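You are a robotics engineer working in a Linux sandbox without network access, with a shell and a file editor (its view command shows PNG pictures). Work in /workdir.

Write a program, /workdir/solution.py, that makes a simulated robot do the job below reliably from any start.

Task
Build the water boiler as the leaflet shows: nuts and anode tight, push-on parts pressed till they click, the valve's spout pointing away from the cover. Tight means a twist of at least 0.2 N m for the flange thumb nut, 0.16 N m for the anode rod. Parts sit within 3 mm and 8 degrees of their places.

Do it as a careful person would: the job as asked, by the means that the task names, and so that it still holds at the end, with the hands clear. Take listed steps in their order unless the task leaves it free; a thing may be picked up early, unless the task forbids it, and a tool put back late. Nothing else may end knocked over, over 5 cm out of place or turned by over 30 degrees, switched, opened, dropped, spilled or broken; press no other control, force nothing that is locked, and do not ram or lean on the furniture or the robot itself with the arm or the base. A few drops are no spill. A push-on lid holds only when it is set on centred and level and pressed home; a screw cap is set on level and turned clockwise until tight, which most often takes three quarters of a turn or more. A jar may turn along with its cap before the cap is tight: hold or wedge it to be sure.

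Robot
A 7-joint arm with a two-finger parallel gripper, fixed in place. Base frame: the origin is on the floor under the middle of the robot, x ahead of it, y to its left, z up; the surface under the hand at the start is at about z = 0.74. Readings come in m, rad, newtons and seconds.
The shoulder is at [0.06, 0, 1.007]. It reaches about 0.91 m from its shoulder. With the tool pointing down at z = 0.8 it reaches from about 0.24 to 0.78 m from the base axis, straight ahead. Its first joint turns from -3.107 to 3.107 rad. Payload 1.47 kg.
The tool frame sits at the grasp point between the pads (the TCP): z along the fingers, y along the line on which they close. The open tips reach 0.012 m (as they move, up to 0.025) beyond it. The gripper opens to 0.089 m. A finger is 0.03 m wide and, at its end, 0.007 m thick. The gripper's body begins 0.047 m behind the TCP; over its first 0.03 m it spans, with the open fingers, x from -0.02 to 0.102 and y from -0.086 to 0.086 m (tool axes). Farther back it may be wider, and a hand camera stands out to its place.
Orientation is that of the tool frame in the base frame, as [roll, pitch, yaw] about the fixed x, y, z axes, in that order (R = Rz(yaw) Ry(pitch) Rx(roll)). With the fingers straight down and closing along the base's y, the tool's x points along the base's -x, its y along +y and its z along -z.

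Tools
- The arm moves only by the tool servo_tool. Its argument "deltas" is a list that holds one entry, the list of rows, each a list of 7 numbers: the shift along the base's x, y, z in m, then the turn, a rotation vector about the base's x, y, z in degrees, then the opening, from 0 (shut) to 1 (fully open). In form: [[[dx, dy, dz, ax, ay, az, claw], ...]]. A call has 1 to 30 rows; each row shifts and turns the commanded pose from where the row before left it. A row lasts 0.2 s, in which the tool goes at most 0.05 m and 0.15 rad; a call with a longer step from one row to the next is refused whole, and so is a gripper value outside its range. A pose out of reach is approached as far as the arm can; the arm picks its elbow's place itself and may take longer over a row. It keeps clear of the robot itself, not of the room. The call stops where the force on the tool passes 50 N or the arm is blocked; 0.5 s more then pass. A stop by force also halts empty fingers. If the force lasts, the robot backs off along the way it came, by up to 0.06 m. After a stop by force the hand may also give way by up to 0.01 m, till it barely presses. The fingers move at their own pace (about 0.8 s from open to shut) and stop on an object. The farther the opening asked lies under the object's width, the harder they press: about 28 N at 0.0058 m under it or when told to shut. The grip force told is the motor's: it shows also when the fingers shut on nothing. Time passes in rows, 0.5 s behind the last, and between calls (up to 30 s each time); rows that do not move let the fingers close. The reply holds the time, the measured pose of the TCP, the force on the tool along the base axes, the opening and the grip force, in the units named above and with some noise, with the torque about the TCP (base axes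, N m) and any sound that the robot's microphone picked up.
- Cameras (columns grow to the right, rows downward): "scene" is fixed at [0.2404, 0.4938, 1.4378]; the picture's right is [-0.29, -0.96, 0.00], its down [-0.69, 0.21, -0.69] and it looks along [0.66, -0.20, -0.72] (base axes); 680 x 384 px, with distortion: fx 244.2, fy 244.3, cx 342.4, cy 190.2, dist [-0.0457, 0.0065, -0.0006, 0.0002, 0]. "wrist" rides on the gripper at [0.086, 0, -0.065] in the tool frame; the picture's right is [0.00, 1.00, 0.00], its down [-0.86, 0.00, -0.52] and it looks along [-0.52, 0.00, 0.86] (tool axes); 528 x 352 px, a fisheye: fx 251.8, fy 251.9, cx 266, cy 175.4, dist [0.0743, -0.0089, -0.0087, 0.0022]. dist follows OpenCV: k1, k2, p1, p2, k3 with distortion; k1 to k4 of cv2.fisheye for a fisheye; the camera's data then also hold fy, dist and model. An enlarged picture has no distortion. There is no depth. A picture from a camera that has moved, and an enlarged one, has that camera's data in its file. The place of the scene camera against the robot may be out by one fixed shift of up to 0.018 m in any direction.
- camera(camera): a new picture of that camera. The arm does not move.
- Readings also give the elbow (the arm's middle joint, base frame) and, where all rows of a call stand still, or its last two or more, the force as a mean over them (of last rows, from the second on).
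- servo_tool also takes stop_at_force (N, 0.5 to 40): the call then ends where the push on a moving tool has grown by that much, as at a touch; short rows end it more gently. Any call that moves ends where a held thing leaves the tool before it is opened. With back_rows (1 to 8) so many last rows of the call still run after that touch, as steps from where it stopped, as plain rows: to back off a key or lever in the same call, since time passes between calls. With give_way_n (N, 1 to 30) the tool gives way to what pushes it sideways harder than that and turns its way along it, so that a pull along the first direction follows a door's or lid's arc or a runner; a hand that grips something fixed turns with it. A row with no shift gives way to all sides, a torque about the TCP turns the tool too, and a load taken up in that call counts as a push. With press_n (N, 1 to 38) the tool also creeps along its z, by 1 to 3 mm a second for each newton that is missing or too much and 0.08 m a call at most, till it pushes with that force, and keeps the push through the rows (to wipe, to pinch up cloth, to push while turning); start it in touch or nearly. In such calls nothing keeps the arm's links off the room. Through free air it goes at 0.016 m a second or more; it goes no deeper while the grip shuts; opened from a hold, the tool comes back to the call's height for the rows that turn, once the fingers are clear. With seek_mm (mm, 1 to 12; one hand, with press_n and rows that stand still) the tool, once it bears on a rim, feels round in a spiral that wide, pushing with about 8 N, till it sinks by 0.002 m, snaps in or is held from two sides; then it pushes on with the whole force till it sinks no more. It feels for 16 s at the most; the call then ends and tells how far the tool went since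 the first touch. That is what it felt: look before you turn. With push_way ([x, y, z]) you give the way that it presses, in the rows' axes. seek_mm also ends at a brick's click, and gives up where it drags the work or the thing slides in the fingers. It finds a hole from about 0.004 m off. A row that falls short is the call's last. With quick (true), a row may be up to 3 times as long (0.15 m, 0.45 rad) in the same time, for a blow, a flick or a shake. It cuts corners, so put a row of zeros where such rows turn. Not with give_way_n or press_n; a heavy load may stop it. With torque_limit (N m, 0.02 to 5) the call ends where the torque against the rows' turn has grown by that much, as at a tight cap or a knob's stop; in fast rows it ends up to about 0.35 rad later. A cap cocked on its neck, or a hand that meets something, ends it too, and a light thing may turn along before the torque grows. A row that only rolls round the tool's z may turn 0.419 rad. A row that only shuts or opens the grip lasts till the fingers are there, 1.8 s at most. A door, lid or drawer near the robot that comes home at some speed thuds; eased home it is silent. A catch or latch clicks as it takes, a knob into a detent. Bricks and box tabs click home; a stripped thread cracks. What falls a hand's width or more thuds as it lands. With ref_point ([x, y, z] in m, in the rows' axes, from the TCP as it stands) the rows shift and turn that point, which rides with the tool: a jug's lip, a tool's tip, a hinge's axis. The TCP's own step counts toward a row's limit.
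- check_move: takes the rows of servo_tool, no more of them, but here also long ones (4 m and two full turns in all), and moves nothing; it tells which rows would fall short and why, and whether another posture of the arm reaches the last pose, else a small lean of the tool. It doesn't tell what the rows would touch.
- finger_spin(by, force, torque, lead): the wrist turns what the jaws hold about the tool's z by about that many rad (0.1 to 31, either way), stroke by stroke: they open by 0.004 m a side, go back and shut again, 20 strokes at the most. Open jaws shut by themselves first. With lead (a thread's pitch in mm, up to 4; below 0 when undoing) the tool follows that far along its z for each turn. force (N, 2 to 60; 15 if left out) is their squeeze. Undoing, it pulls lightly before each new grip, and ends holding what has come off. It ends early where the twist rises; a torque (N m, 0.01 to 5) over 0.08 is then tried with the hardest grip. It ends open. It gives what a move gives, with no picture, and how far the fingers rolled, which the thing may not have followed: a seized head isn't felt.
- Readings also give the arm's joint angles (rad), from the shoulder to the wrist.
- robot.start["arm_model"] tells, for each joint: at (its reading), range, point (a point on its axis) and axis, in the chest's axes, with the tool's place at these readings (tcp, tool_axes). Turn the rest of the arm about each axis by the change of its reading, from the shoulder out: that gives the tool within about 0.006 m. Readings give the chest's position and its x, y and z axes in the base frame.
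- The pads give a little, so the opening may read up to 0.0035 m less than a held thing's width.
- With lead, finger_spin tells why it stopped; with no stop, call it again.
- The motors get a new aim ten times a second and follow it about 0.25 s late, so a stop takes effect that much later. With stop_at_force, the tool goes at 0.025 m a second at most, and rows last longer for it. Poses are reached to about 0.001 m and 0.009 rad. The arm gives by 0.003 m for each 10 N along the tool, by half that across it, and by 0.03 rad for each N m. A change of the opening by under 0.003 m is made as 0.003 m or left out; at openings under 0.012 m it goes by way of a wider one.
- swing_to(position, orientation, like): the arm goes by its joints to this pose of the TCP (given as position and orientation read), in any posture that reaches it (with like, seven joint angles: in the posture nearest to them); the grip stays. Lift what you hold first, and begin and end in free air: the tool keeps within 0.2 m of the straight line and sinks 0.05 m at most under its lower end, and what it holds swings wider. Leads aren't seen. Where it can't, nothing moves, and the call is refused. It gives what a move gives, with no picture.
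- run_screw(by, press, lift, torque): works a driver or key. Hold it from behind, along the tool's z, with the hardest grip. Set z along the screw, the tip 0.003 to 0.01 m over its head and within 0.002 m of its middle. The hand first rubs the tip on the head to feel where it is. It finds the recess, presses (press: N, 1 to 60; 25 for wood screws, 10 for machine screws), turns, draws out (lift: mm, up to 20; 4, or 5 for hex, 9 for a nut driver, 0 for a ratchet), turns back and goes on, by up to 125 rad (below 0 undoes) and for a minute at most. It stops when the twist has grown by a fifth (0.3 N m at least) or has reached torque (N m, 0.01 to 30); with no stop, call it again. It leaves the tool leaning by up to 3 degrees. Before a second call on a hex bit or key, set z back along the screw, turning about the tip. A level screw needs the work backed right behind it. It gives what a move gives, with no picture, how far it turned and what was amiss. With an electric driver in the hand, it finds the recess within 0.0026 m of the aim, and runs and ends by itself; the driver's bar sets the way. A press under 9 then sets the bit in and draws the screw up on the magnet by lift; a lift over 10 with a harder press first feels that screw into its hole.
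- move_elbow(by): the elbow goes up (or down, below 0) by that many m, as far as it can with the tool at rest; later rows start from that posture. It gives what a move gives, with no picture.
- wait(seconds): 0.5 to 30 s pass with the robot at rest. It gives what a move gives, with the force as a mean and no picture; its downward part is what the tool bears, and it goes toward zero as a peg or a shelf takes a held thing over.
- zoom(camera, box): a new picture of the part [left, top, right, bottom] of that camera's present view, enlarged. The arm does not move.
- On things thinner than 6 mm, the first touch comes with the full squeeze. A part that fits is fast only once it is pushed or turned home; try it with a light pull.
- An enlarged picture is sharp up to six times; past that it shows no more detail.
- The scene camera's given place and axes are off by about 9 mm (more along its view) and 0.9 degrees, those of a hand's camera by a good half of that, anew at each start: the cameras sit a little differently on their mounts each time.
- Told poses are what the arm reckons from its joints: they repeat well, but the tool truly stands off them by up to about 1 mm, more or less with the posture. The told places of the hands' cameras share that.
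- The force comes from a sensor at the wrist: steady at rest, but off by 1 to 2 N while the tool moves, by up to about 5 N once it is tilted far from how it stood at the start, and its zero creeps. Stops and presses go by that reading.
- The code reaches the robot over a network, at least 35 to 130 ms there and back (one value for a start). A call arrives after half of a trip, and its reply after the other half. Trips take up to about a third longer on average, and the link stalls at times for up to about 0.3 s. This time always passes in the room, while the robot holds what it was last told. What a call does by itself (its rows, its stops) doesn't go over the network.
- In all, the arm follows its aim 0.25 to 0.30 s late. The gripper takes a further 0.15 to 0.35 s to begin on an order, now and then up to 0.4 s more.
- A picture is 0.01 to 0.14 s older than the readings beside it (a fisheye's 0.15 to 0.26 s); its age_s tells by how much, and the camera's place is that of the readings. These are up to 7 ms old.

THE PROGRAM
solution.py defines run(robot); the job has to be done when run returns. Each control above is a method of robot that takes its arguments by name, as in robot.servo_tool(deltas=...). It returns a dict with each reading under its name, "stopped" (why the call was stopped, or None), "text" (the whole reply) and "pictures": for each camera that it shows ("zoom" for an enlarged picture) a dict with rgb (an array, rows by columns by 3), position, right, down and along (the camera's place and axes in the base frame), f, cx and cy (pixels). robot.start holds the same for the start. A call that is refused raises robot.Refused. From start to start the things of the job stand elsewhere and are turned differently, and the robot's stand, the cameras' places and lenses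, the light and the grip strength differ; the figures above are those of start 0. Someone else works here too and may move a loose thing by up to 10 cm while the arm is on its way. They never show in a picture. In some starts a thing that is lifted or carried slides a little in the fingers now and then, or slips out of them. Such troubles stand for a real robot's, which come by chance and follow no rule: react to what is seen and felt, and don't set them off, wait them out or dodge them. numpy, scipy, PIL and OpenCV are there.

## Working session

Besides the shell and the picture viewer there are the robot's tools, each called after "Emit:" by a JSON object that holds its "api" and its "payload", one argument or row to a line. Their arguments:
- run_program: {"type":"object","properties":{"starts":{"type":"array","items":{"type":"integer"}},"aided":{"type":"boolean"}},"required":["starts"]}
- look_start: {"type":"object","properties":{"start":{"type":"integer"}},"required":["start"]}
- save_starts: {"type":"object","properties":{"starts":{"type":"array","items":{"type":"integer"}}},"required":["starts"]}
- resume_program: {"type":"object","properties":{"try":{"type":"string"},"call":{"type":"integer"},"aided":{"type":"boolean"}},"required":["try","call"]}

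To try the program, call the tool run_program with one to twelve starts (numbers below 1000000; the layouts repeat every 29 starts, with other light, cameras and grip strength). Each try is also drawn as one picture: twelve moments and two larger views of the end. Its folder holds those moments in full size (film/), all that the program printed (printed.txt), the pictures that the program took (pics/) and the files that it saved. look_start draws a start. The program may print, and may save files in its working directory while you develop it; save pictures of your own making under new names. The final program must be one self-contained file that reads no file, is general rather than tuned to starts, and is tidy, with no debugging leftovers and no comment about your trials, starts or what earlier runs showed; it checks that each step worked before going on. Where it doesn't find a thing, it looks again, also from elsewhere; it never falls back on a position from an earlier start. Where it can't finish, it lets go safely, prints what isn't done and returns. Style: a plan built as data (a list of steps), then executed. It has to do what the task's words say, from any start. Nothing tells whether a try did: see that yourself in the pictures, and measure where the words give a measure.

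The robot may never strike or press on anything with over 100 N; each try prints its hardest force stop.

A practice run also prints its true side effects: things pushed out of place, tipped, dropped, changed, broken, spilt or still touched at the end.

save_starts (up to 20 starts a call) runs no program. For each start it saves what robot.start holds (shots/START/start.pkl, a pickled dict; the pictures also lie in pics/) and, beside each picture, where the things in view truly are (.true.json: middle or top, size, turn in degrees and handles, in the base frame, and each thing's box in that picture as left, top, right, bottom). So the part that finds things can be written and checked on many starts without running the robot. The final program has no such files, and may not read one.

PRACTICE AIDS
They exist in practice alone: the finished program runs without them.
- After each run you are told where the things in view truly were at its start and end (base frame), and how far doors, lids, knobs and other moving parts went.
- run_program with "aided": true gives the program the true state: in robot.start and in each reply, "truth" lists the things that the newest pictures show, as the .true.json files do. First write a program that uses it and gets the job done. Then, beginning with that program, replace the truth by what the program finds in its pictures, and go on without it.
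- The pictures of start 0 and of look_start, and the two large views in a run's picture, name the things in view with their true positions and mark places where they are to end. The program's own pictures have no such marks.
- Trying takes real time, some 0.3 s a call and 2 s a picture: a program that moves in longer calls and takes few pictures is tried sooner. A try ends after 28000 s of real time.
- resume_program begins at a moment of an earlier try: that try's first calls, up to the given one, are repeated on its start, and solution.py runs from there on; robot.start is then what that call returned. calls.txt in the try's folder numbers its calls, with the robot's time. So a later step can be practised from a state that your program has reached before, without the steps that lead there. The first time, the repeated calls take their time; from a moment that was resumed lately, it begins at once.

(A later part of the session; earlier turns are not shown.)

```bash
cd /workdir && cat ed.py && cat > ex/mine2.py <<'E'
exec(open('dev.py').read())
for d in sorted(glob.glob('keep/0[34][125]_start*/rec.pkl')):
    D=pickle.load(open(d,'rb'))
    if 'trace' not in D or len(D['trace'])<500: continue
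    K=Kinematics(D['model']); T=D['trace']; out=[]; last=None; none=0
    for t in T:
        if last is not None and norm(t[2]-last).max()<.1: continue
        last=t[2]; q=K.solve(t[2],0)
        if q is None: none+=1; continue
        if np.abs(q-t[3]).max()>1.3: out.append(f'     {t[0]} {t[3].round(2)} nominal {q.round(2)} ff {t[6]}')
    print(d[5:-8],none,len(out)); print('\n'.join(out[:2]),end='\n' if out else '')
E
python3 ex/mine2.py
```

```text
def sub(p,*pairs):
    s=open(p).read()
    for a,b in pairs:
        assert s.count(a)==1,(p,a,s.count(a)); s=s.replace(a,b)
    open(p,'w').write(s)
def swap(p,start,end,new):
    s=open(p).read(); i=s.index(start); j=s.index(end,i+1) if end else len(s); open(p,'w').write(s[:i]+new+s[j:])
032_start184 0 0
032_start185 0 0
032_start189 0 0
032_start193 0 0
032_start194 0 1
     1350 [-0.51  1.23  1.23  2.01 -0.09  0.52 -1.57] nominal [ 0.43  0.58  0.11  1.91  1.27  1.05 -2.37] ff 0.0
032_start196 0 0
032_start197 0 0
032_start198 0 0
032_start199 0 0
032_start200 0 0
032_start201 0 3
     985 [-2.57 -0.14  2.16  2.17  0.61  1.47  0.56] nominal [-0.38  0.08  0.    2.18  0.52  1.41  0.64] ff 19.5
     996 [-2.45  0.4   2.5   2.46 -0.28  1.03  1.55] nominal [ 0.   -0.32  0.    2.47 -0.01  1.    1.32] ff 22.8
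032_start202 0 0
035_start203 0 3
     3 [ 0.15 -1.04 -0.86  2.23 -0.52  1.44 -0.67] nominal [-1.2  -0.5  -0.03  2.25  0.32  1.34 -1.46] ff 0.1
     674 [-1.44  0.34  1.53  2.11 -0.39  1.05  0.3 ] nominal [-0.    0.03  0.    2.13  0.    0.99 -0.  ] ff 0.1
035_start204 0 0
035_start205 0 0
035_start206 0 0
035_start207 0 0
035_start208 0 0
035_start209 0 0
035_start211 0 0
035_start212 0 1
     2 [ 0.12 -1.   -0.86  2.24 -0.48  1.42 -0.7 ] nominal [-1.2  -0.5  -0.03  2.25  0.32  1.34 -1.46] ff 0.2
035_start215 0 0
035_start216 0 0
041_start217 0 0
041_start218 0 0
041_start219 0 2
     630 [ 0.51 -0.79 -1.17  2.47 -0.78  1.19  1.24] nominal [-0.8  -0.28 -0.    2.52  0.    0.9   0.61] ff 0.1
     724 [ 1.1   0.33 -1.54  2.12  0.38  1.04 -0.03] nominal [-0.35  0.02  0.    2.13  0.    0.99  0.26] ff 0.1
041_start220 0 0
041_start221 0 0
041_start222 0 0
041_start223 0 0
041_start224 0 6
     3 [ 0.1  -0.99 -0.85  2.23 -0.47  1.43 -0.72] nominal [-1.2  -0.5  -0.03  2.24  0.31  1.35 -1.46] ff 0.1
     617 [ 1.57 -0.41 -1.25  3.11  0.11 -0.5  -0.9 ] nominal [ 0.12 -0.04 -0.06  3.05 -0.78 -0.62 -0.13] ff 0.0
041_start225 0 0
041_start226 0 1
     292 [ 2.87  0.68 -2.46  2.44  0.57  0.98 -0.44] nominal [ 0.55 -0.51  0.    2.47 -0.    0.85  0.01] ff 0.2
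041_start227 0 0
041_start228 0 0
```

```bash
cd /workdir && python3 - <<'E'
from ed import *
sub('src/40_arm.py',
('''class Kinematics:
''','''def is_flipped(joints, meant):
    """Whether the shoulder or the wrist stands the other way round than meant, where the arm soon runs out of reach."""
    return np.abs(joints - meant)[[2, 4]].max() > 1.4


class Kinematics:
'''))
sub('src/75_pilot.py',
('''    def route(self, goal, joints, bulge, relief):
        """Poses on the way to the goal and their cost. A held part is kept low, and well over the table."""
''','''    def route(self, joints, bulge, relief, by_joints):
        """Poses on the way to a posture and their cost. A held part is kept low, and well over the table."""
'''),
('''        poses = np.array([arm.aim] + [arm.kinematics.forward(arm.joints + share * (joints - arm.joints))[0] for share in shares[1:]])
        postures = itertools.accumulate(poses[1:], arm.kinematics.follow, initial=arm.joints)
''','''        postures = np.linspace(arm.joints, joints, len(shares))
        poses = np.array([arm.aim] + [arm.kinematics.forward(q)[0] for q in postures[1:]])
        if not by_joints:
            postures = itertools.accumulate(poses[1:], arm.kinematics.follow, initial=arm.joints)
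'''),
("lowest = np.where(bool(self.held) & (shares % 1 > 0), 0, poses[:, 2, 3])","lowest = np.where(bool(self.held and not by_joints) & (shares % 1 > 0), 0, poses[:, 2, 3])"))
swap('src/75_pilot.py','    def travel(self, goal):','    def rise(self, height):','''    def cross(self, joints, relief, by_joints):
        """Goes straight up as far as needed and over what is in the way; returns whether the arm has come out as meant.

        Rows leave the posture to the robot. Short swings by the joints are slower, but they also undo a flip.
        """
        arm, start, follow = self.arm, self.arm.joints, self.arm.kinematics.follow
        poses, cost = min((self.route(joints, bulge, relief, by_joints) for bulge in (0, -0.1, 0.1, -0.2)), key=lambda route: route[1])
        if cost > 1.45 or not by_joints and is_flipped(functools.reduce(follow, poses, start), joints):
            return False
        if not self.reach(poses[0], step=self.pace, rest=0):
            return False
        if not by_joints:
            return self.reach(*poses[1:], step=self.pace, rest=0) and not is_flipped(arm.joints, joints)
        for pose, posture in reversed(list(zip(poses, np.linspace(start, joints, len(poses))))[:0:-3]):
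            has_swung = arm.swing(pose, follow(posture, pose))
            self.check_hold()
            if not has_swung:
                return False
        return True

    def travel(self, goal):
        """Goes to the goal, to which it comes from straight above."""
        arm, joints, relief = self.arm, self.arm.kinematics.solve(goal, 0), self.scene.relief(self.held)
        if joints is None:
            raise Trouble("a pose is out of reach")
        if not (self.cross(joints, relief, by_joints=False) or self.cross(joints, relief, by_joints=True)):
            raise Trouble("no free way was found")
        room = relief.room(arm.kinematics.forearm(arm.joints), 20).min(initial=1)
        arm.raise_elbow(room < arm.pose[2, 3] - goal[2, 3] + APPROACH + 0.03)
        self.glide(goal, step=self.pace, rest=0)

    def reach(self, *poses, **options):
        """A move through free air, which has to end with the held part still there; returns whether it got to its goal."""
        arm = self.arm
        for _ in range(4):
            done = arm.move(*poses, **options)
            self.check_hold()
            if done:
                return True
            if arm.stopped and "left the tool" not in arm.stopped:
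                raise Trouble(f"the arm was stopped ({arm.stopped})")
            arm.raise_elbow()
            poses = poses[np.argmin([norm(pose - arm.pose).sum() for pose in poses]):]
        return False

    def glide(self, *poses, **options):
        if not self.reach(*poses, **options):
            raise Trouble("the arm did not get where it was going")

''')
E
diff src_042/75_pilot.py src/75_pilot.py | head -120
```

```text
24,25c24,25
<     def route(self, goal, joints, bulge, relief):
<         """Poses on the way to the goal and their cost. A held part is kept low, and well over the table."""
---
>     def route(self, joints, bulge, relief, by_joints):
>         """Poses on the way to a posture and their cost. A held part is kept low, and well over the table."""
33,34c33,36
<         poses = np.array([arm.aim] + [arm.kinematics.forward(arm.joints + share * (joints - arm.joints))[0] for share in shares[1:]])
<         postures = itertools.accumulate(poses[1:], arm.kinematics.follow, initial=arm.joints)
---
>         postures = np.linspace(arm.joints, joints, len(shares))
>         poses = np.array([arm.aim] + [arm.kinematics.forward(q)[0] for q in postures[1:]])
>         if not by_joints:
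>             postures = itertools.accumulate(poses[1:], arm.kinematics.follow, initial=arm.joints)
37c39
<         lowest = np.where(bool(self.held) & (shares % 1 > 0), 0, poses[:, 2, 3])
---
>         lowest = np.where(bool(self.held and not by_joints) & (shares % 1 > 0), 0, poses[:, 2, 3])
54a57,76
>     def cross(self, joints, relief, by_joints):
>         """Goes straight up as far as needed and over what is in the way; returns whether the arm has come out as meant.
> 
>         Rows leave the posture to the robot. Short swings by the joints are slower, but they also undo a flip.
>         """
>         arm, start, follow = self.arm, self.arm.joints, self.arm.kinematics.follow
>         poses, cost = min((self.route(joints, bulge, relief, by_joints) for bulge in (0, -0.1, 0.1, -0.2)), key=lambda route: route[1])
>         if cost > 1.45 or not by_joints and is_flipped(functools.reduce(follow, poses, start), joints):
>             return False
>         if not self.reach(poses[0], step=self.pace, rest=0):
>             return False
>         if not by_joints:
>             return self.reach(*poses[1:], step=self.pace, rest=0) and not is_flipped(arm.joints, joints)
>         for pose, posture in reversed(list(zip(poses, np.linspace(start, joints, len(poses))))[:0:-3]):
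>             has_swung = arm.swing(pose, follow(posture, pose))
>             self.check_hold()
>             if not has_swung:
>                 return False
>         return True
> 
56c78
<         """Goes straight up as far as needed, over what is in the way, and straight down to the goal."""
---
>         """Goes to the goal, to which it comes from straight above."""
60,61c82
<         poses, cost = min((self.route(goal, joints, bulge, relief) for bulge in (0, -0.1, 0.1, -0.2)), key=lambda route: route[1])
<         if cost > 1.45:
---
>         if not (self.cross(joints, relief, by_joints=False) or self.cross(joints, relief, by_joints=True)):
63,68c84,86
<         for leg in ([poses[0]], poses[1:], [goal]):
<             if len(leg) > 1 or norm(leg[0] - arm.aim).max() > MM:
<                 self.glide(*leg, step=0.03 if self.held else 0.045, rest=0)
<             if len(leg) > 1:
<                 room = relief.room(arm.kinematics.forearm(arm.joints), 20).min(initial=1)
<                 arm.raise_elbow(room < arm.pose[2, 3] - goal[2, 3] + APPROACH + 0.03)
---
>         room = relief.room(arm.kinematics.forearm(arm.joints), 20).min(initial=1)
>         arm.raise_elbow(room < arm.pose[2, 3] - goal[2, 3] + APPROACH + 0.03)
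>         self.glide(goal, step=self.pace, rest=0)
70,71c88,89
<     def glide(self, *poses, **options):
<         """A move through free air, which has to end at its goal with the held part still there."""
---
>     def reach(self, *poses, **options):
>         """A move through free air, which has to end with the held part still there; returns whether it got to its goal."""
77c95
<                 return
---
>                 return True
79c97
<                 break
---
>                 raise Trouble(f"the arm was stopped ({arm.stopped})")
82c100,104
<         raise Trouble(f"the arm did not get where it was going ({arm.stopped})")
---
>         return False
> 
>     def glide(self, *poses, **options):
>         if not self.reach(*poses, **options):
>             raise Trouble("the arm did not get where it was going")
```

```bash
cd /workdir && python3 - <<'E'
from ed import *
swap('src/75_pilot.py','    def cross(self','    def reach(self','''    def travel(self, goal):
        """Goes to the goal by rows, or else by the joints, which is slower but brings a flipped arm back round."""
        joints = self.arm.kinematics.solve(goal, 0)
        if joints is None:
            raise Trouble("a pose is out of reach")
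        if not any(self.cross(goal, joints, by_joints) for by_joints in (False, True)):
            raise Trouble("no free way was found")

    def cross(self, goal, joints, by_joints):
        """Goes straight up as far as needed, over what is in the way, and straight down; returns whether it got there."""
        arm, start, relief = self.arm, self.arm.joints, self.scene.relief(self.held)
        poses, cost = min((self.route(joints, bulge, relief, by_joints) for bulge in (0, -0.1, 0.1, -0.2)), key=lambda route: route[1])
        would_flip = not by_joints and is_flipped(functools.reduce(arm.kinematics.follow, poses, start), joints)
        if cost > 1.45 or would_flip or not self.cruise(poses[0]):
            return False
        is_over = self.swing_along(poses, np.linspace(start, joints, len(poses))) if by_joints else self.cruise(*poses[1:])
        if not is_over or not by_joints and is_flipped(arm.joints, joints):
            return False
        room = relief.room(arm.kinematics.forearm(arm.joints), 20).min(initial=1)
        arm.raise_elbow(room < arm.pose[2, 3] - goal[2, 3] + APPROACH + 0.03)
        return self.cruise(goal)

    def cruise(self, *poses):
        is_there = len(poses) == 1 and norm(poses[0] - self.arm.aim).max() < MM
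        return is_there or self.reach(*poses, step=0.03 if self.held else 0.045, rest=0)

    def swing_along(self, poses, postures):
        """Goes through the poses in short swings, each to about its posture; returns whether it got to their end."""
        arm = self.arm
        arm.fingers(arm.opening)
        for k in reversed(range(len(poses) - 1, 0, -3)):
            has_swung = arm.swing(poses[k], arm.kinematics.follow(postures[k], poses[k]))
            self.check_hold()
            if not has_swung:
                return False
        return True

''')
sub('src/80_build.py',
('''    def resting_places(self, thing):
        """Lists of poses on the table to which a thing might be moved, the most useful first."""
        spots, spins = self.scene.free_spots(thing), np''','''    def resting_places(self, thing, *shunned):
        """Lists of poses on the table to which a thing might be moved, the most useful first."""
        spots, spins = self.scene.free_spots(thing, *shunned), np'''),
('''    def restage(self, thing):
        """Moves a thing to a free spot where it is easier to take; returns False if it cannot be taken."""''',
'''    def restage(self, thing, *shunned):
        """Moves a thing to a free spot where it is easier to take; returns False if it cannot be taken."""'''),
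("            for targets in self.resting_places(thing):\n                grasp","            for targets in self.resting_places(thing, *shunned):\n                grasp"),
("        scene, moved_away, restaged = self.scene, [thing], 0\n","        moved_away, restaged, drawn = [thing], 0, 0\n"),
('''            else:
                gaps = {t: t.shape.distance(t.pose, thing.skin).min() - (t.skin[:, 2].max() - TABLE_Z) / 2
                        for t in scene.things if t.trust and t.kind in PARTS and t not in moved_away}
                in_the_way = (t for t in sorted(gaps, key=gaps.get) if gaps[t] < 0.035)
                moved_away.append(next((t for t in in_the_way if self.locate(t) and self.restage(t)), None))
                if not moved_away[-1] and (moved_away.count(None) > 2 or not self.locate(thing) or not self.draw_out(thing)):
                    raise Trouble(f"no way was found to take the {step.part}")
''','''            elif self.make_room(thing, 0.5, moved_away):
                continue
            elif drawn < 2 and self.locate(thing) and self.draw_out(thing):
                drawn += 1
            elif not self.make_room(thing, 2.5, moved_away):
                raise Trouble(f"no way was found to take the {step.part}")

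    def make_room(self, thing, spread, moved_away):
        """Moves away one more part that stands within about spread times its height of a thing; returns whether one was."""
        gaps = {t: t.shape.distance(t.pose, thing.skin).min() - spread * (t.skin[:, 2].max() - TABLE_Z)
                for t in self.scene.things if t.trust and t.kind in PARTS and t not in moved_away}
        for other in sorted(gaps, key=gaps.get):
            if gaps[other] < 0.035 and self.locate(other) and self.restage(other, thing):
                moved_away.append(other)
                return True
        return False
'''),
("for lean in (15, 30, 45) for angle in range(0, 360, 45)]","for lean in (15, 30, 45, 55) for angle in range(0, 360, 20)]"))
sub('src/65_scene.py',
('''    def free_spots(self, thing):
        """Places on the table that are easy to reach and have room all round, the best first."""''',
'''    def free_spots(self, thing, *shunned):
        """Places on the table that are easy to reach, have room all round and lie far from shunned things, the best first."""'''),
('''        spots = []
        for place in places[np.argsort(cost)''','''        for other in shunned:
            cost += np.maximum(0.1 + 2.5 * thing.shape.reach - norm(places - other.middle[:2]), 0) * 10
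        spots = []
        for place in places[np.argsort(cost)'''))
E
cat > ex/rep233f.py <<'E'
src=open('ex/rep233b.py').read().split('sc.refresh([P[358]])')[0]; exec(src)
sc.refresh([P[358]]); show(b)
(L,)=sc.of_kind('leaflet'); L0=L.pose; saved=[(t,t.pose) for t in sc.things]
B.secure=lambda:0; B.locate=lambda t,*a:True
def take(t,g):
    a=t.pose@inverse(g.grip); print('   take',t.kind,t.middle.round(3),round(g.cost,1),round(heading(a[:3,0])/DEG),round(np.arctan2(a[2,0],-a[2,2])/DEG)); B.held=t
def set_down(p): B.held.pose=p; print('   set down',B.held.middle.round(3)); B.held=None
B.take,B.set_down=take,set_down
B.travel=lambda p:print('   draw: tool z',p[:3,2].round(2)); B.lower=B.rise=lambda *a:0
B.arm.weigh=B.arm.relax=B.arm.lose_aim=lambda:0
def rows(r,**k): b.pose=shift(*np.sum(r,0)[:3])@b.pose; print('   drawn to',b.middle.round(3))
B.arm.rows=rows
for dx,dy in ((0,0),(0,4),(0,8),(0,14),(-20,0),(-40,0)):
    for t,p in saved: t.pose=p
    L.pose=L0@shift(dx*MM,dy*MM); print(dx,dy); t0=time.time()
    try: B.fetch(PLAN[5],b)
    except Trouble as t: print('  TROUBLE',t)
    print('   s',round(time.time()-t0))
E
python3 ex/rep233f.py
```

```text
   bush (array([0.5346, 0.5991, 0.7461]), 0, np.float64(0.0)) 0.68
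0 0
   take cover [0.41  0.507 0.779] 0.9 62 0
   set down [0.08  0.56  0.779]
   take bush [0.535 0.599 0.746] 9.5 0 50
   set down [0.38  0.48  0.746]
   take bush [0.38  0.48  0.746] 1.0 40 0
   s 23
0 4
   take cover [0.41  0.507 0.779] 0.9 62 0
   set down [0.08  0.56  0.779]
   draw: tool z [ 0.7  -0.12 -0.71]
   drawn to [0.488 0.582 0.746]
   take bush [0.488 0.582 0.746] 1.9 40 5
   s 20
0 8
   take cover [0.41  0.507 0.779] 0.9 62 0
   set down [0.08  0.56  0.779]
   draw: tool z [ 0.7  -0.12 -0.71]
   drawn to [0.485 0.599 0.746]
   take bush [0.485 0.599 0.746] 2.2 -170 -10
   s 17
0 14
   take cover [0.41  0.507 0.779] 0.9 62 0
   set down [0.08  0.56  0.779]
   draw: tool z [ 0.7  -0.12 -0.71]
   drawn to [0.488 0.616 0.746]
   take bush [0.488 0.616 0.746] 2.8 -160 -15
   s 15
-20 0
   take cover [0.41  0.507 0.779] 0.9 62 0
   set down [0.08  0.56  0.779]
   take bush [0.535 0.599 0.746] 10.9 -10 60
   set down [0.38  0.48  0.746]
   take bush [0.38  0.48  0.746] 1.0 60 0
   s 23
-40 0
   take cover [0.41  0.507 0.779] 0.9 62 0
   set down [0.08  0.56  0.779]
   take bush [0.535 0.599 0.746] 10.9 -10 60
   set down [0.38  0.48  0.746]
   take bush [0.38  0.48  0.746] 1.0 60 0
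   s 23
```

```bash
cd /workdir; ./mk.sh ex/probe.py ex/x6.py && echo ok
```

```text
ok
```

Emit:
{"api": "resume_program", "payload": {
  "try": "042_start229",
  "call": 917
}}

```text
start 229: the program ran to its end; ended at 1993 s after 13 calls; force stops 0; side effects: none; picture: runs/045_start229/film.png
truly, at the start (base frame, m): boiler tank middle [0.401, 0.295, 0.812], turned -48.0 degrees; flange gasket middle [0.363, 0.115, 0.746], turned -134.0 degrees; heating element middle [0.699, -0.062, 0.794], turned -43.0 degrees; insulating bush middle [0.114, 0.484, 0.746], turned 148.0 degrees; insulating bush middle [0.243, 0.422, 0.746], turned -136.0 degrees; insulating bush middle [0.095, 0.602, 0.746], turned -11.0 degrees; insulating bush middle [-0.036, 0.524, 0.746], turned 32.0 degrees; red pipe collar middle [0.284, 0.176, 0.745], turned 150.0 degrees; blue pipe collar middle [0.148, 0.738, 0.745], turned 15.0 degrees; flange thumb nut middle [0.601, 0.068, 0.747], turned -28.0 degrees; flange thumb nut middle [0.795, 0.145, 0.747], turned -70.0 degrees; flange thumb nut middle [0.575, 0.347, 0.747], turned 57.0 degrees; flange thumb nut middle [0.616, 0.233, 0.747], turned -146.0 degrees; rod thermostat middle [0.487, 0.426, 0.759], turned -75.0 degrees; terminal cover middle [0.317, 0.563, 0.779], turned -53.0 degrees; thermostat knob middle [0.223, 0.683, 0.749], turned -101.0 degrees
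truly, at the end (base frame, m): boiler tank middle [0.401, 0.295, 0.812], turned -48.0 degrees; red pipe collar middle [0.284, 0.176, 0.745], turned 150.0 degrees; blue pipe collar middle [0.148, 0.738, 0.745], turned 15.0 degrees; terminal cover middle [0.354, 0.347, 0.879], turned -47.0 degrees; thermostat knob middle [0.223, 0.683, 0.749], turned -101.0 degrees; anode cap middle [0.45, 0.27, 0.853], turned 50.0 degrees; pilot lens middle [0.391, 0.216, 0.854], turned -17.0 degrees; safety valve middle [0.001, 0.614, 0.752], turned -48.0 degrees; pipe end cap middle [0.164, 0.375, 0.753], turned -102.0 degrees
```

```bash
cd /workdir && cut -c1-250 runs/045_start229/log.txt
```

```text
[-0.389  0.759  1.475  1.854  2.351 -1.304 -1.354] [0.3918 0.2159 0.931 ]
  [1] servo_tool {} t 1980.8 p [0.3918, 0.2159, 0.931] f [-0.5, -0.3, -0.1] tq [0.06, -0.09, 0.02] w 0.0887 0.1 |  
       q [-0.39  0.76  1.48  1.85  2.35 -1.3  -1.35] elbow [0.2699, -0.03, 1.216]
  [2] swing_to {} t 1982.1 p [0.4694, 0.2895, 0.9113] f [-0.9, -0.5, 0.0] tq [0.06, -0.16, 0.0] w 0.0887 0.2 |  
       q [-0.18  0.7   1.29  1.82  2.06 -1.03 -1.19] elbow [0.266, 0.0151, 1.2221]
  [3] swing_to {} t 1983.2 p [0.5209, 0.3847, 0.9366] f [-0.8, 0.1, -0.4] tq [0.0, -0.14, -0.04] w 0.0887 0.1 |  
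       q [ 0.04  0.64  1.12  1.76  1.82 -0.77 -1.08] elbow [0.2522, 0.0539, 1.2279]
  [4] swing_to {} t 1984.4 p [0.5242, 0.493, 0.9792] f [-0.9, -0.6, -0.2] tq [0.08, -0.1, 0.0] w 0.0887 0.0 |  
       q [ 0.27  0.58  0.92  1.69  1.63 -0.49 -1.01] elbow [0.2301, 0.0899, 1.2339]
  [5] swing_to {} t 1985.9 p [0.471, 0.5935, 1.0151] f [-0.5, -0.4, -0.2] tq [0.06, -0.05, -0.03] w 0.0887 0.0 |  
       q [ 0.55  0.5   0.64  1.72  1.23 -0.16 -0.68] elbow [0.1951, 0.1189, 1.245]
  [6] swing_to {} t 1987.1 p [0.3814, 0.6622, 1.0295] f [-0.8, -0.4, 0.0] tq [0.04, -0.08, -0.09] w 0.0887 0.0 |  
       q [ 0.68  0.48  0.56  1.7   0.85  0.06 -0.48] elbow [0.1791, 0.1319, 1.246]
  [7] swing_to {} t 1989.0 p [0.29, 0.6852, 1.029] f [-0.9, -0.1, -0.2] tq [0.02, -0.1, -0.1] w 0.0887 0.1 |  
       q [ 0.87  0.43  0.4   1.67  0.56  0.34 -0.33] elbow [0.1512, 0.141, 1.253]
  [8] swing_to {} t 1991.0 p [0.2267, 0.6675, 1.0182] f [-0.8, -0.1, -0.2] tq [0.03, -0.12, -0.07] w 0.0887 0.0 |  
       q [ 1.09  0.37  0.22  1.64  0.27  0.62 -0.16] elbow [0.1211, 0.1419, 1.2609]
  [9] swing_to {} t 1992.2 p [0.2083, 0.6231, 1.012] f [-0.9, -0.1, -0.1] tq [0.02, -0.14, -0.02] w 0.0887 0.0 |  
       q [ 1.3   0.32  0.04  1.6  -0.02  0.9   0.01] elbow [0.096, 0.138, 1.2677]
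  [10] servo_tool {} t 1993.0 p [0.2084, 0.6226, 1.0115] f [-0.6, -0.2, 0.2] tq [0.03, -0.11, -0.01] w 0.0887 0.1 |  
       q [ 1.3   0.32  0.05  1.61 -0.02  0.9   0.01] elbow [0.096, 0.138, 1.2677]
```

View /workdir/runs/045_start229/film.png

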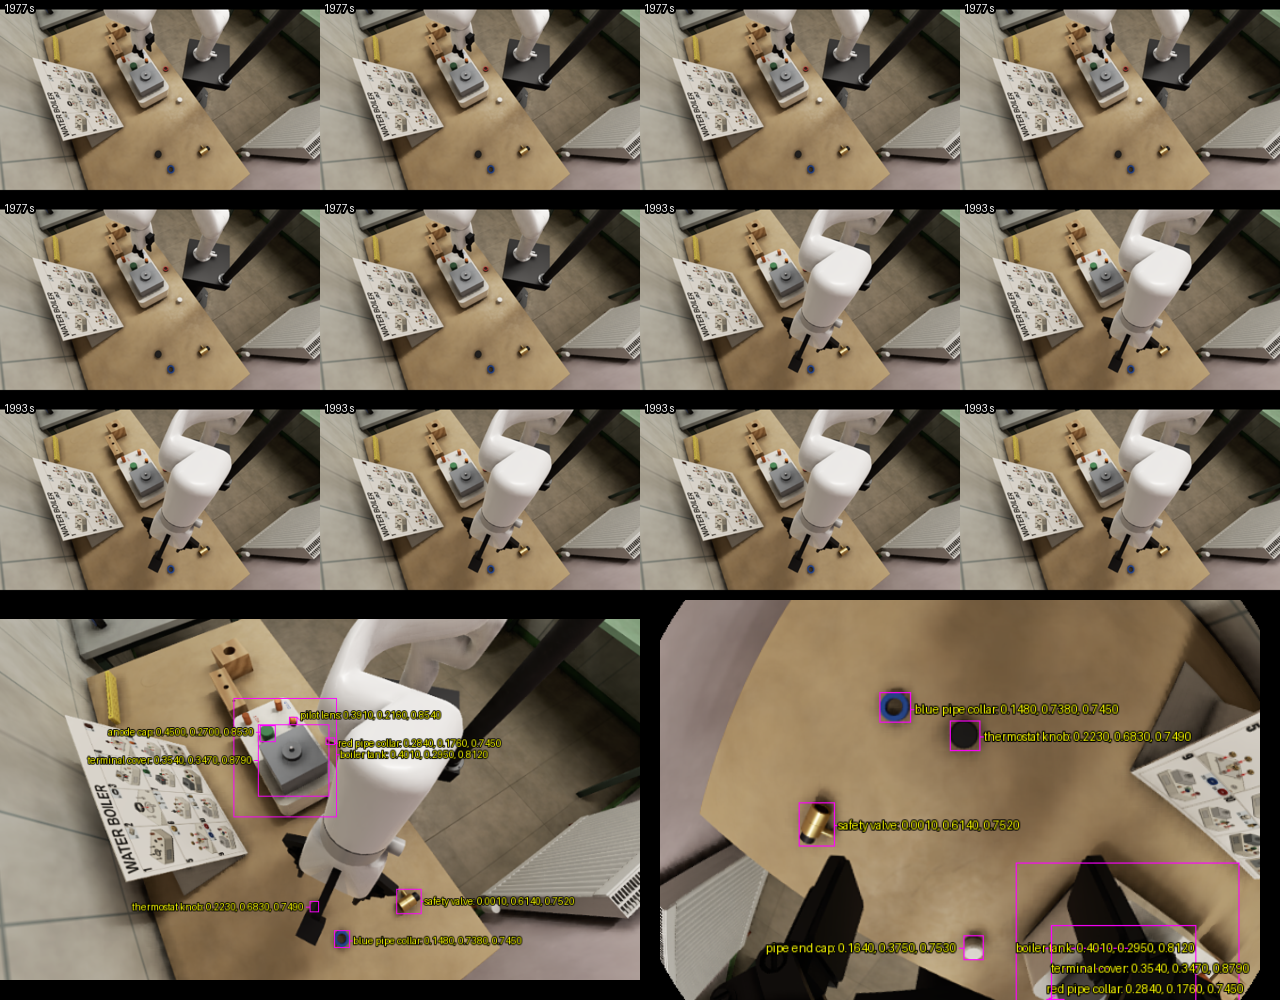

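```bash
cd /workdir; cat mkres.py; cat >> dev.py <<'E'

def replay_survey(d):
    z=[int(l.split()[0]) for l in open(d+'/calls.txt') if l.split()[-1]=='zoom']
    fs=sorted(glob.glob(d+'/pics/*_zoom.png'),key=lambda f:int(os.path.basename(f).split('_')[0]))
    st=pickle.load(open('shots/1/start.pkl','rb')); P=[Picture(raw(f),NOM,NOM,.0887,np.zeros(3)) for f in fs[:25]]
    k=next(i for i,p in enumerate(P) if abs(p.f-P[0].f)>1); T=P[:k]; C=[p for p in P[k:k+5] if abs(p.f-P[k].f)<1]; tint=table_tint(T)
    for p in P: p.tint=np.float32(tint)
    sc=Scene(Kinematics(st).shoulder); view=TopView(T); sc.set_table(table_outline(view))
    for thing in (sc.tank,*sc.of_kind('leaflet')):
        fits=[fit_shape([max(T,key=lambda p:p.sees(apply(pose,thing.shape.skin[::9])).sum())],thing.shape,pose,(14,14,8,0,0,4))+(score,) for score,pose in view.guesses(thing,UPRIGHT,sc.area,3)]
        thing.pose=max(fits,key=lambda f:f[1]*f[2])[0]; thing.pose[2,3]=TABLE_Z; view.explain(thing.shape,thing.pose)
    mount,sc.tank.pose,sc.tank.trust=fit_mount(C,sc.tank.shape,sc.tank.pose,NOM)
    for p in P: p.remount(mount)
    corners=table_outline(TopView(T)); sc.set_table(corners); sc.search(T); sc.search(T,{'rack'},FAINT)
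    D=dict(things=[(t.kind,t.pose,t.trust) for t in sc.things],corners=corners,mount=mount,tint=tint,model={k:st[k] for k in('arm_model','chest position')})
    return D,sc,lambda n,w=.0887:Picture(raw(fs[z.index(n)]),NOM,mount,w,tint)
E
cat > ex/rep234.py <<'E'
exec(open('dev.py').read())
d='keep/042_start234'; D,sc,pc=replay_survey(d)
(el,),(stand,)=sc.of_kind('element'),sc.of_kind('stand'); stand.pose,stand.trust=standing_at(*el.pose[:2,3],yaw=heading(el.pose[:3,0])),FAIR
for s in PLAN[:12]:
    t=max(sc.of_kind(s.part),key=lambda t:t.trust); sc.things.remove(t); sc.tank.shape=sc.tank.shape.joined(t.shape,s.pose(s.home))
z=[int(l.split()[0]) for l in open(d+'/calls.txt') if l.split()[-1]=='zoom']
for n in z:
    if 940<n<1300: p=pc(n); print(n,round(p.f),p.eye.round(3),p.tool[:3,3].round(3),p.tool[:3,2].round(2))
pickle.dump((D,[(t.kind,t.pose,t.trust) for t in sc.things]),open('data/s234.pkl','wb'))
for t in sc.things: print(t.kind,t.middle.round(3),t.trust)
E
python3 ex/rep234.py
```

```text
# python3 mkres.py RUN START CALL FIRST_STEP LAST_STEP CLICKS -> ex/res.py (state for resume_program)
import sys,pickle,base64
run,s,n,a,b,c=sys.argv[1:7]; n=int(n)
D=pickle.load(open(f'keep/{run}_start{s}/rec.pkl','rb'))
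r=min([x for x in D['rec'] if 'things' in x]+D['stud'],key=lambda x:abs((x['n'] if 'n' in x else x['pics'][-1][0] if x.get('pics') else -999)-n))
S=dict(things=r['things'],built=r['built'],**{k:D[k] for k in('corners','mount','told','tint','model')})
open('ex/res.py','w').write(f'''
import base64
_S=pickle.loads(base64.b64decode({base64.b64encode(pickle.dumps(_S:=S))!r}))
_lens=pickle.loads(base64.b64decode({base64.b64encode(pickle.dumps({k:v for k,v in __import__('json').load(open(f'keep/{run}_start{s}/pics/000_wrist.json')).items()}))!r}))
_done=[st for st in PLAN[:{a}] if st.fastening=='click']; PLAN[:]=PLAN[{a}:{b}]
def _survey(B,turned):
    A,sc=B.arm,B.scene; A.mount,A.told_mount,A.tint=_S['mount'],_S['told'],_S['tint']; sc.set_table(_S['corners'])
    sc.things=[Thing(k,SHAPES[k],p,t,k==PLAN[0].part) for k,p,t in _S['things']]; sc.tank=sc.things[0]
    for k,p in _S['built']: sc.tank.shape=sc.tank.shape.joined(SHAPES[k],p)
    B.pushed_on=list(_done); A.clicks={c}; G['R'].n={n}
Builder.survey=_survey
_init=Arm.__init__
def _arm(s,robot):
    st=dict(robot.start); st.update(_S['model'])
    if 'wrist' not in st.get('pictures',{{}}): st['pictures']=robot.camera(camera='wrist')['pictures']
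    robot.start=st; _init(s,robot)
Arm.__init__=_arm
''')
944 290 [0.307 0.73  0.947] [0.283 0.651 0.89 ] [-0.  0. -1.]
954 185 [0.154 0.561 0.911] [0.14  0.48  0.855] [ 0. -0. -1.]
963 446 [0.34 0.56 1.1 ] [0.312 0.507 1.02 ] [ 0.14  0.28 -0.95]
967 623 [0.329 0.475 0.939] [0.338 0.557 0.883] [-0.  0. -1.]
970 872 [0.499 0.606 0.948] [0.421 0.581 0.891] [-0.  0. -1.]
974 894 [0.337 0.552 1.013] [0.309 0.498 0.933] [ 0.14  0.28 -0.95]
978 637 [0.295 0.676 0.903] [0.321 0.598 0.848] [ 0. -0. -1.]
982 872 [0.174 0.498 0.948] [0.253 0.524 0.892] [ 0. -0. -1.]
986 1297 [0.234 0.586 0.879] [0.321 0.557 0.838] [ 0.17 -0.05 -0.98]
997 895 [0.628 0.1   0.844] [0.537 0.1   0.802] [-0.17  0.   -0.99]
1006 446 [0.521 0.101 1.1  ] [0.461 0.088 1.021] [ 0.31  0.07 -0.95]
1010 651 [ 0.45  -0.008  0.904] [0.495 0.061 0.848] [-0.  0. -1.]
1013 653 [0.631 0.032 0.904] [0.562 0.076 0.848] [-0. -0. -1.]
1017 646 [0.52  0.102 0.954] [0.461 0.09  0.875] [ 0.31  0.07 -0.95]
1021 653 [0.591 0.213 0.904] [0.546 0.144 0.848] [-0.  0. -1.]
1024 653 [0.41  0.173 0.905] [0.479 0.128 0.848] [-0.  0. -1.]
1031 1226 [0.51  0.102 0.929] [0.501 0.102 0.829] [ 0.77 -0.   -0.64]
tank [0.425 0.368 0.836] 0.8022566786669987
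leaflet [0.651 0.526 0.876] 0.8678132866258932
cover [0.283 0.651 0.779] 0.9052327891691125
rack [0.658 0.195 0.785] 0.6841341158918416
stand [ 0.655 -0.04   0.778] 0.48
blue collar [0.061 0.73  0.745] 0.8714599019410659
red collar [0.137 0.581 0.745] 0.8282407255141766
anode cap [0.19  0.528 0.753] 0.7700443300935957
valve [-0.038  0.606  0.752] 0.7843181183103656
knob [0.016 0.508 0.749] 0.8982453536054942
pipe cap [0.064 0.542 0.754] 0.8383748802424824
lamp [0.667 0.341 0.749] 0.8534415602684021
```

```bash
cd /workdir && cat > ex/rep234b.py <<'E'
exec(open('dev.py').read())
import base64
d='keep/042_start234'; D,things=pickle.load(open('data/s234.pkl','rb'))
pc=lambda n,w=.0887:Picture(raw(pic(d,n)),NOM,D['mount'],w,D['tint'])
K=Kinematics(D['model']); sc=Scene(K.shoulder); sc.set_table(D['corners']); sc.things=[Thing(k,SHAPES[k],p,t) for k,p,t in things]; sc.tank=sc.things[0]
built=[(s.part,s.pose(s.home)) for s in PLAN[:12]]
for k,p in built: sc.tank.shape=sc.tank.shape.joined(SHAPES[k],p)
(c,),(cap,)=sc.of_kind('cover'),sc.of_kind('anode cap'); c.pose=standing_at(.14,.48); cap.pose=standing_at(.52,.1); cap.trust=0
B=builder(D,sc); sc.search([pc(1006)]); pics=iter([pc(n) for n in (1010,1013,1017,1021,1024)]); B.view_closely=lambda *a:next(pics); print(B.study(cap),cap.pose)
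def take(t,g):
    a=t.pose@inverse(g.grip); b=shift(z=.025)@g.target@inverse(g.grip); print(a[:3,3],a[:3,2],b[:3,3],b[:3,2],K.solve(a),K.solve(b))
    A=B.arm; A.joints=K.solve(a); A.aim=A.pose=a; A.width=A.opening=g.width; B.held,B.grip=t,g.grip; j=K.solve(b,0)
    poses,cost=min((B.route(j,bu,sc.relief(t),False) for bu in (0,-.1,.1,-.2)),key=lambda r:r[1])
    for p,q in list(zip(poses,itertools.accumulate(poses,K.follow,initial=A.joints)))[::3]: print(p[:3,3].round(2),q.round(2))
B.take=take; B.set_down=lambda p:0; B.restage(cap)
S=dict(things=[(t.kind,t.pose,t.trust) for t in sc.things],built=built,told=NOM,**{k:D[k] for k in('corners','mount','tint','model')})
open('ex/res.py','w').write(f'''
import base64
_S=pickle.loads(base64.b64decode({base64.b64encode(pickle.dumps(S))!r}))
PLAN[:]=PLAN[12:13]
def _survey(B,turned):
    if turned: return
    A,sc=B.arm,B.scene; A.mount,A.tint=A.told_mount@inverse(_S['told'])@_S['mount'],_S['tint']; sc.set_table(_S['corners'])
    sc.things=[Thing(k,SHAPES[k],p,t,k==PLAN[0].part) for k,p,t in _S['things']]; sc.tank=sc.things[0]
    for k,p in _S['built']: sc.tank.shape=sc.tank.shape.joined(SHAPES[k],p)
    B.restage(sc.of_kind('anode cap')[0])
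Builder.survey=_survey
_init=Arm.__init__
def _arm(s,robot):
    st=dict(robot.start); st.update(robot.wait(seconds=.5)); st.update(_S['model']); st['pictures']=robot.camera(camera='wrist')['pictures']
    robot.start=st; _init(s,robot)
Arm.__init__=_arm
''')
E
python3 ex/rep234b.py
```

```text
True [[-0.0034 -0.0002 -1.      0.5332]
 [-0.9994  0.0334  0.0034  0.101 ]
 [ 0.0334  0.9994 -0.0003  0.7591]
 [ 0.      0.      0.      1.    ]]
[0.501  0.1011 0.77  ] [ 0.766  -0.0026 -0.6428] [0.5309 0.0996 0.7972] [-0.6426  0.0215 -0.7659] [ 0.4457  0.5892 -0.0064  2.7239  0.3912 -1.0283  0.0896] [0.138  0.8321 0.0141 1.3434 0.1085 1.6551 0.155 ]
[0.5  0.1  0.82] [ 0.45  0.59 -0.01  2.72  0.39 -1.03  0.09]
[0.53 0.12 0.83] [ 0.51  0.24 -0.04  2.69  0.59 -0.54 -0.12]
[0.55 0.14 0.83] [ 0.65  0.22 -0.2   2.49  0.91 -0.17 -0.42]
[0.56 0.15 0.83] [ 1.12  0.33 -0.78  2.31  0.61  0.3  -0.09]
[0.57 0.16 0.83] [ 1.03  0.42 -0.77  2.11  0.58  0.65 -0.07]
[0.57 0.15 0.83] [ 0.92  0.52 -0.74  1.91  0.57  0.96 -0.07]
[0.56 0.14 0.84] [ 0.8   0.63 -0.71  1.71  0.55  1.25 -0.07]
[0.55 0.13 0.86] [ 0.69  0.71 -0.68  1.5   0.51  1.55 -0.06]
[0.53 0.1  0.86] [ 0.59  0.82 -0.66  1.33  0.47  1.8  -0.08]
```

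```bash
cd /workdir && cat >> ex/hook.py <<'E'
_wrap(Pilot,'cross',lambda s,g,j,b:b and print('   BY JOINTS',_n(),s.arm.joints.round(2),'->',j.round(2),s.held and s.held.kind),lambda s,r,g,j,b:(b or not r) and print('   CROSS',_n(),'by joints' if b else 'by rows',r,s.arm.joints.round(2)))
_wrap(Builder,'make_room',post=lambda s,r,t,sp,m:print('   MAKE ROOM',_n(),t.kind,sp,r and m[-1].kind))
E
./mk.sh ex/hook.py ex/res.py && echo ok; cat tr.sh
```

```text
ok
#!/bin/bash
for d in $(ls -d runs/$1_start* | sort -V); do echo "${d#*start}: $(grep -E '^(Not done|The boiler is)' $d/log.txt | cut -c1-50)"; grep -E "^TROUBLE|CRASH|REFUSED|thud|crack|passed 50|over 50|blocked|left the tool|leant|heard: pop" $d/log.txt | sed -e "s/ t [0-9.]* p \[[^]]*\]//" -e "s/ tq \[[^]]*\]//" -e "s/'g', //g" -e "s/'//g" -e "s/build, persist, //; s/persist, //; s/<lambda>, //; s/; the commanded.*//; s/servo_tool//" | cut -c1-170 | awk '{k=$0; sub(/\[[0-9]+\]/,"",k); if(k==p){c++} else {if(c)print "     x" c+1; c=0; print "  " $0}; p=k} END{if(c)print "     x" c+1}' | head -${2:-12}; done
```

Emit:
{"api": "resume_program", "payload": {
  "try": "042_start234",
  "call": 1031
}}

```text
start 234: the program ran to its end; ended at 2212 s after 80 calls; force stops 0; side effects: none; picture: runs/046_start234/film.png
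truly, at the start (base frame, m): boiler tank middle [0.425, 0.368, 0.812], turned -38.0 degrees; flange gasket middle [0.842, 0.047, 0.746], turned -99.0 degrees; heating element middle [0.655, -0.04, 0.794], turned -80.0 degrees; insulating bush middle [0.619, 0.377, 0.746], turned -147.0 degrees; insulating bush middle [0.483, 0.538, 0.746], turned 91.0 degrees; insulating bush middle [0.195, 0.451, 0.746], turned 59.0 degrees; insulating bush middle [0.151, 0.486, 0.746], turned 174.0 degrees; red pipe collar middle [0.137, 0.581, 0.745], turned -170.0 degrees; blue pipe collar middle [0.062, 0.728, 0.745], turned 67.0 degrees; flange thumb nut middle [0.206, 0.37, 0.747], turned -46.0 degrees; flange thumb nut middle [0.394, 0.106, 0.747], turned 147.0 degrees; flange thumb nut middle [0.503, 0.021, 0.747], turned 86.0 degrees; rod thermostat middle [0.342, 0.184, 0.759], turned -163.0 degrees; terminal cover middle [0.283, 0.651, 0.779], turned 83.0 degrees; thermostat knob middle [0.017, 0.507, 0.749], turned 138.0 degrees; anode rod middle [0.596, 0.104, 0.752], turned -36.0 degrees
truly, at the end (base frame, m): boiler tank middle [0.424, 0.368, 0.812], turned -38.0 degrees; heating element middle [0.371, 0.412, 0.831], turned -38.0 degrees; insulating bush middle [0.362, 0.471, 0.862], turned -110.0 degrees; insulating bush middle [0.428, 0.418, 0.862], turned 53.0 degrees; insulating bush middle [0.31, 0.405, 0.862], turned 20.0 degrees; insulating bush middle [0.376, 0.352, 0.862], turned 135.0 degrees; red pipe collar middle [0.137, 0.581, 0.745], turned -170.0 degrees; blue pipe collar middle [0.062, 0.728, 0.745], turned 67.0 degrees; flange thumb nut middle [0.311, 0.405, 0.875], turned -171.0 degrees; flange thumb nut middle [0.429, 0.418, 0.875],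 turned 165.0 degrees; flange thumb nut middle [0.376, 0.353, 0.875], turned 154.0 degrees; flange thumb nut middle [0.363, 0.471, 0.875], turned -63.0 degrees; rod thermostat middle [0.371, 0.412, 0.862], turned 93.0 degrees; terminal cover middle [0.14, 0.48, 0.779], turned 90.0 degrees; thermostat knob middle [0.017, 0.507, 0.749], turned 138.0 degrees; anode cap middle [0.478, 0.352, 0.853], turned 23.0 degrees
```

```bash
cd /workdir; cp -al runs/045_* runs/046_* keep/ 2>/dev/null; grep -v "nudge\|fit\[" runs/046_start234/log.txt | cut -c1-260 | head -60
```

```text
 take[2] anode cap at [0.52  0.101 0.759] tilt 90 lean 50 -40 roll 0.0 cost 4.3 w 38.0 54.0 grip [12.4 -0.  31.6] 
   CROSS 2 by rows False [-2.28 -0.34  2.73  2.82  0.37 -0.8   0.15]
   BY JOINTS 2 [-2.28 -0.34  2.73  2.82  0.37 -0.8   0.15] -> [ 0.48  0.31 -0.01  2.8   0.49 -0.84 -0.02] None
   CROSS 8 by joints True [ 0.46  0.31  0.01  2.8   0.49 -0.85 -0.02]
   held w 0.038 27.4 f [-1.1  0.2  0.6] q [ 0.42  0.55  0.01  2.74  0.39 -1.01  0.07]
  [22] servo_tool {'stop_at_force': 4} t 2130.5 p [0.5313, 0.0999, 0.773] f [-1.2, -0.4, 1.8] tq [0.02, -0.27, 0.02] w 0.038 27.7 | stopped in row 3: the force on the tool changed by as much as was asked; the commanded pose now lies on the row's line, as far a
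      foot [ 241.6 -150.7    0.3]
   release[22] foot [ 241.6 -150.7    0.3] tilt 0.2 f [-1.2 -0.4  1.8] 
=== anode cap [24] t 2133.1 cpu 1
  STUDY[53] anode cap views 5 trust 0.89 at [0.52  0.101 0.754] tilt 0 
 take[53] anode cap at [0.52  0.101 0.754] tilt 0 lean 0 0 roll 0.0 cost 0.6 w 38.0 54.0 grip [ 0.   0.  33.7] 
   held w 0.038 27.5 f [-1.2  0.1  0.4] q [-0.05  0.32  0.26  2.24 -0.14  0.6   0.31]
  [68] servo_tool {'stop_at_force': 5} t 2197.4 p [0.4777, 0.3507, 0.8755] f [-1.3, -0.1, 1.4] tq [-0.01, -0.15, 0.02] w 0.038 27.2 | stopped in row 6: the force on the tool changed by as much as was asked; the commanded pose now lies on the row's line, as far
      foot [ 52.5  19.5 101.3]
  [72] servo_tool {} t 2202.2 p [0.4773, 0.3506, 0.8744] f [-4.3, -4.3, 15.8] tq [-0.01, -0.06, 0.03] w 0.038 27.5 | heard: snap 
      foot [ 52.3  19.4 100.2]
   release[74] foot [ 52.3  19.3 100.3] tilt 0.3 f [-1.1 -0.4  0.9] 
   LOOKS HOME anode cap True
The anode cap is in place.
The boiler is built.
```

```bash
cd /workdir && ./mk.sh ex/hook.py && rm -rf src_047 && cp -r src src_047; df -h . | tail -1
```

```text
/dev/vda        252G   19G   63G  23% /
```

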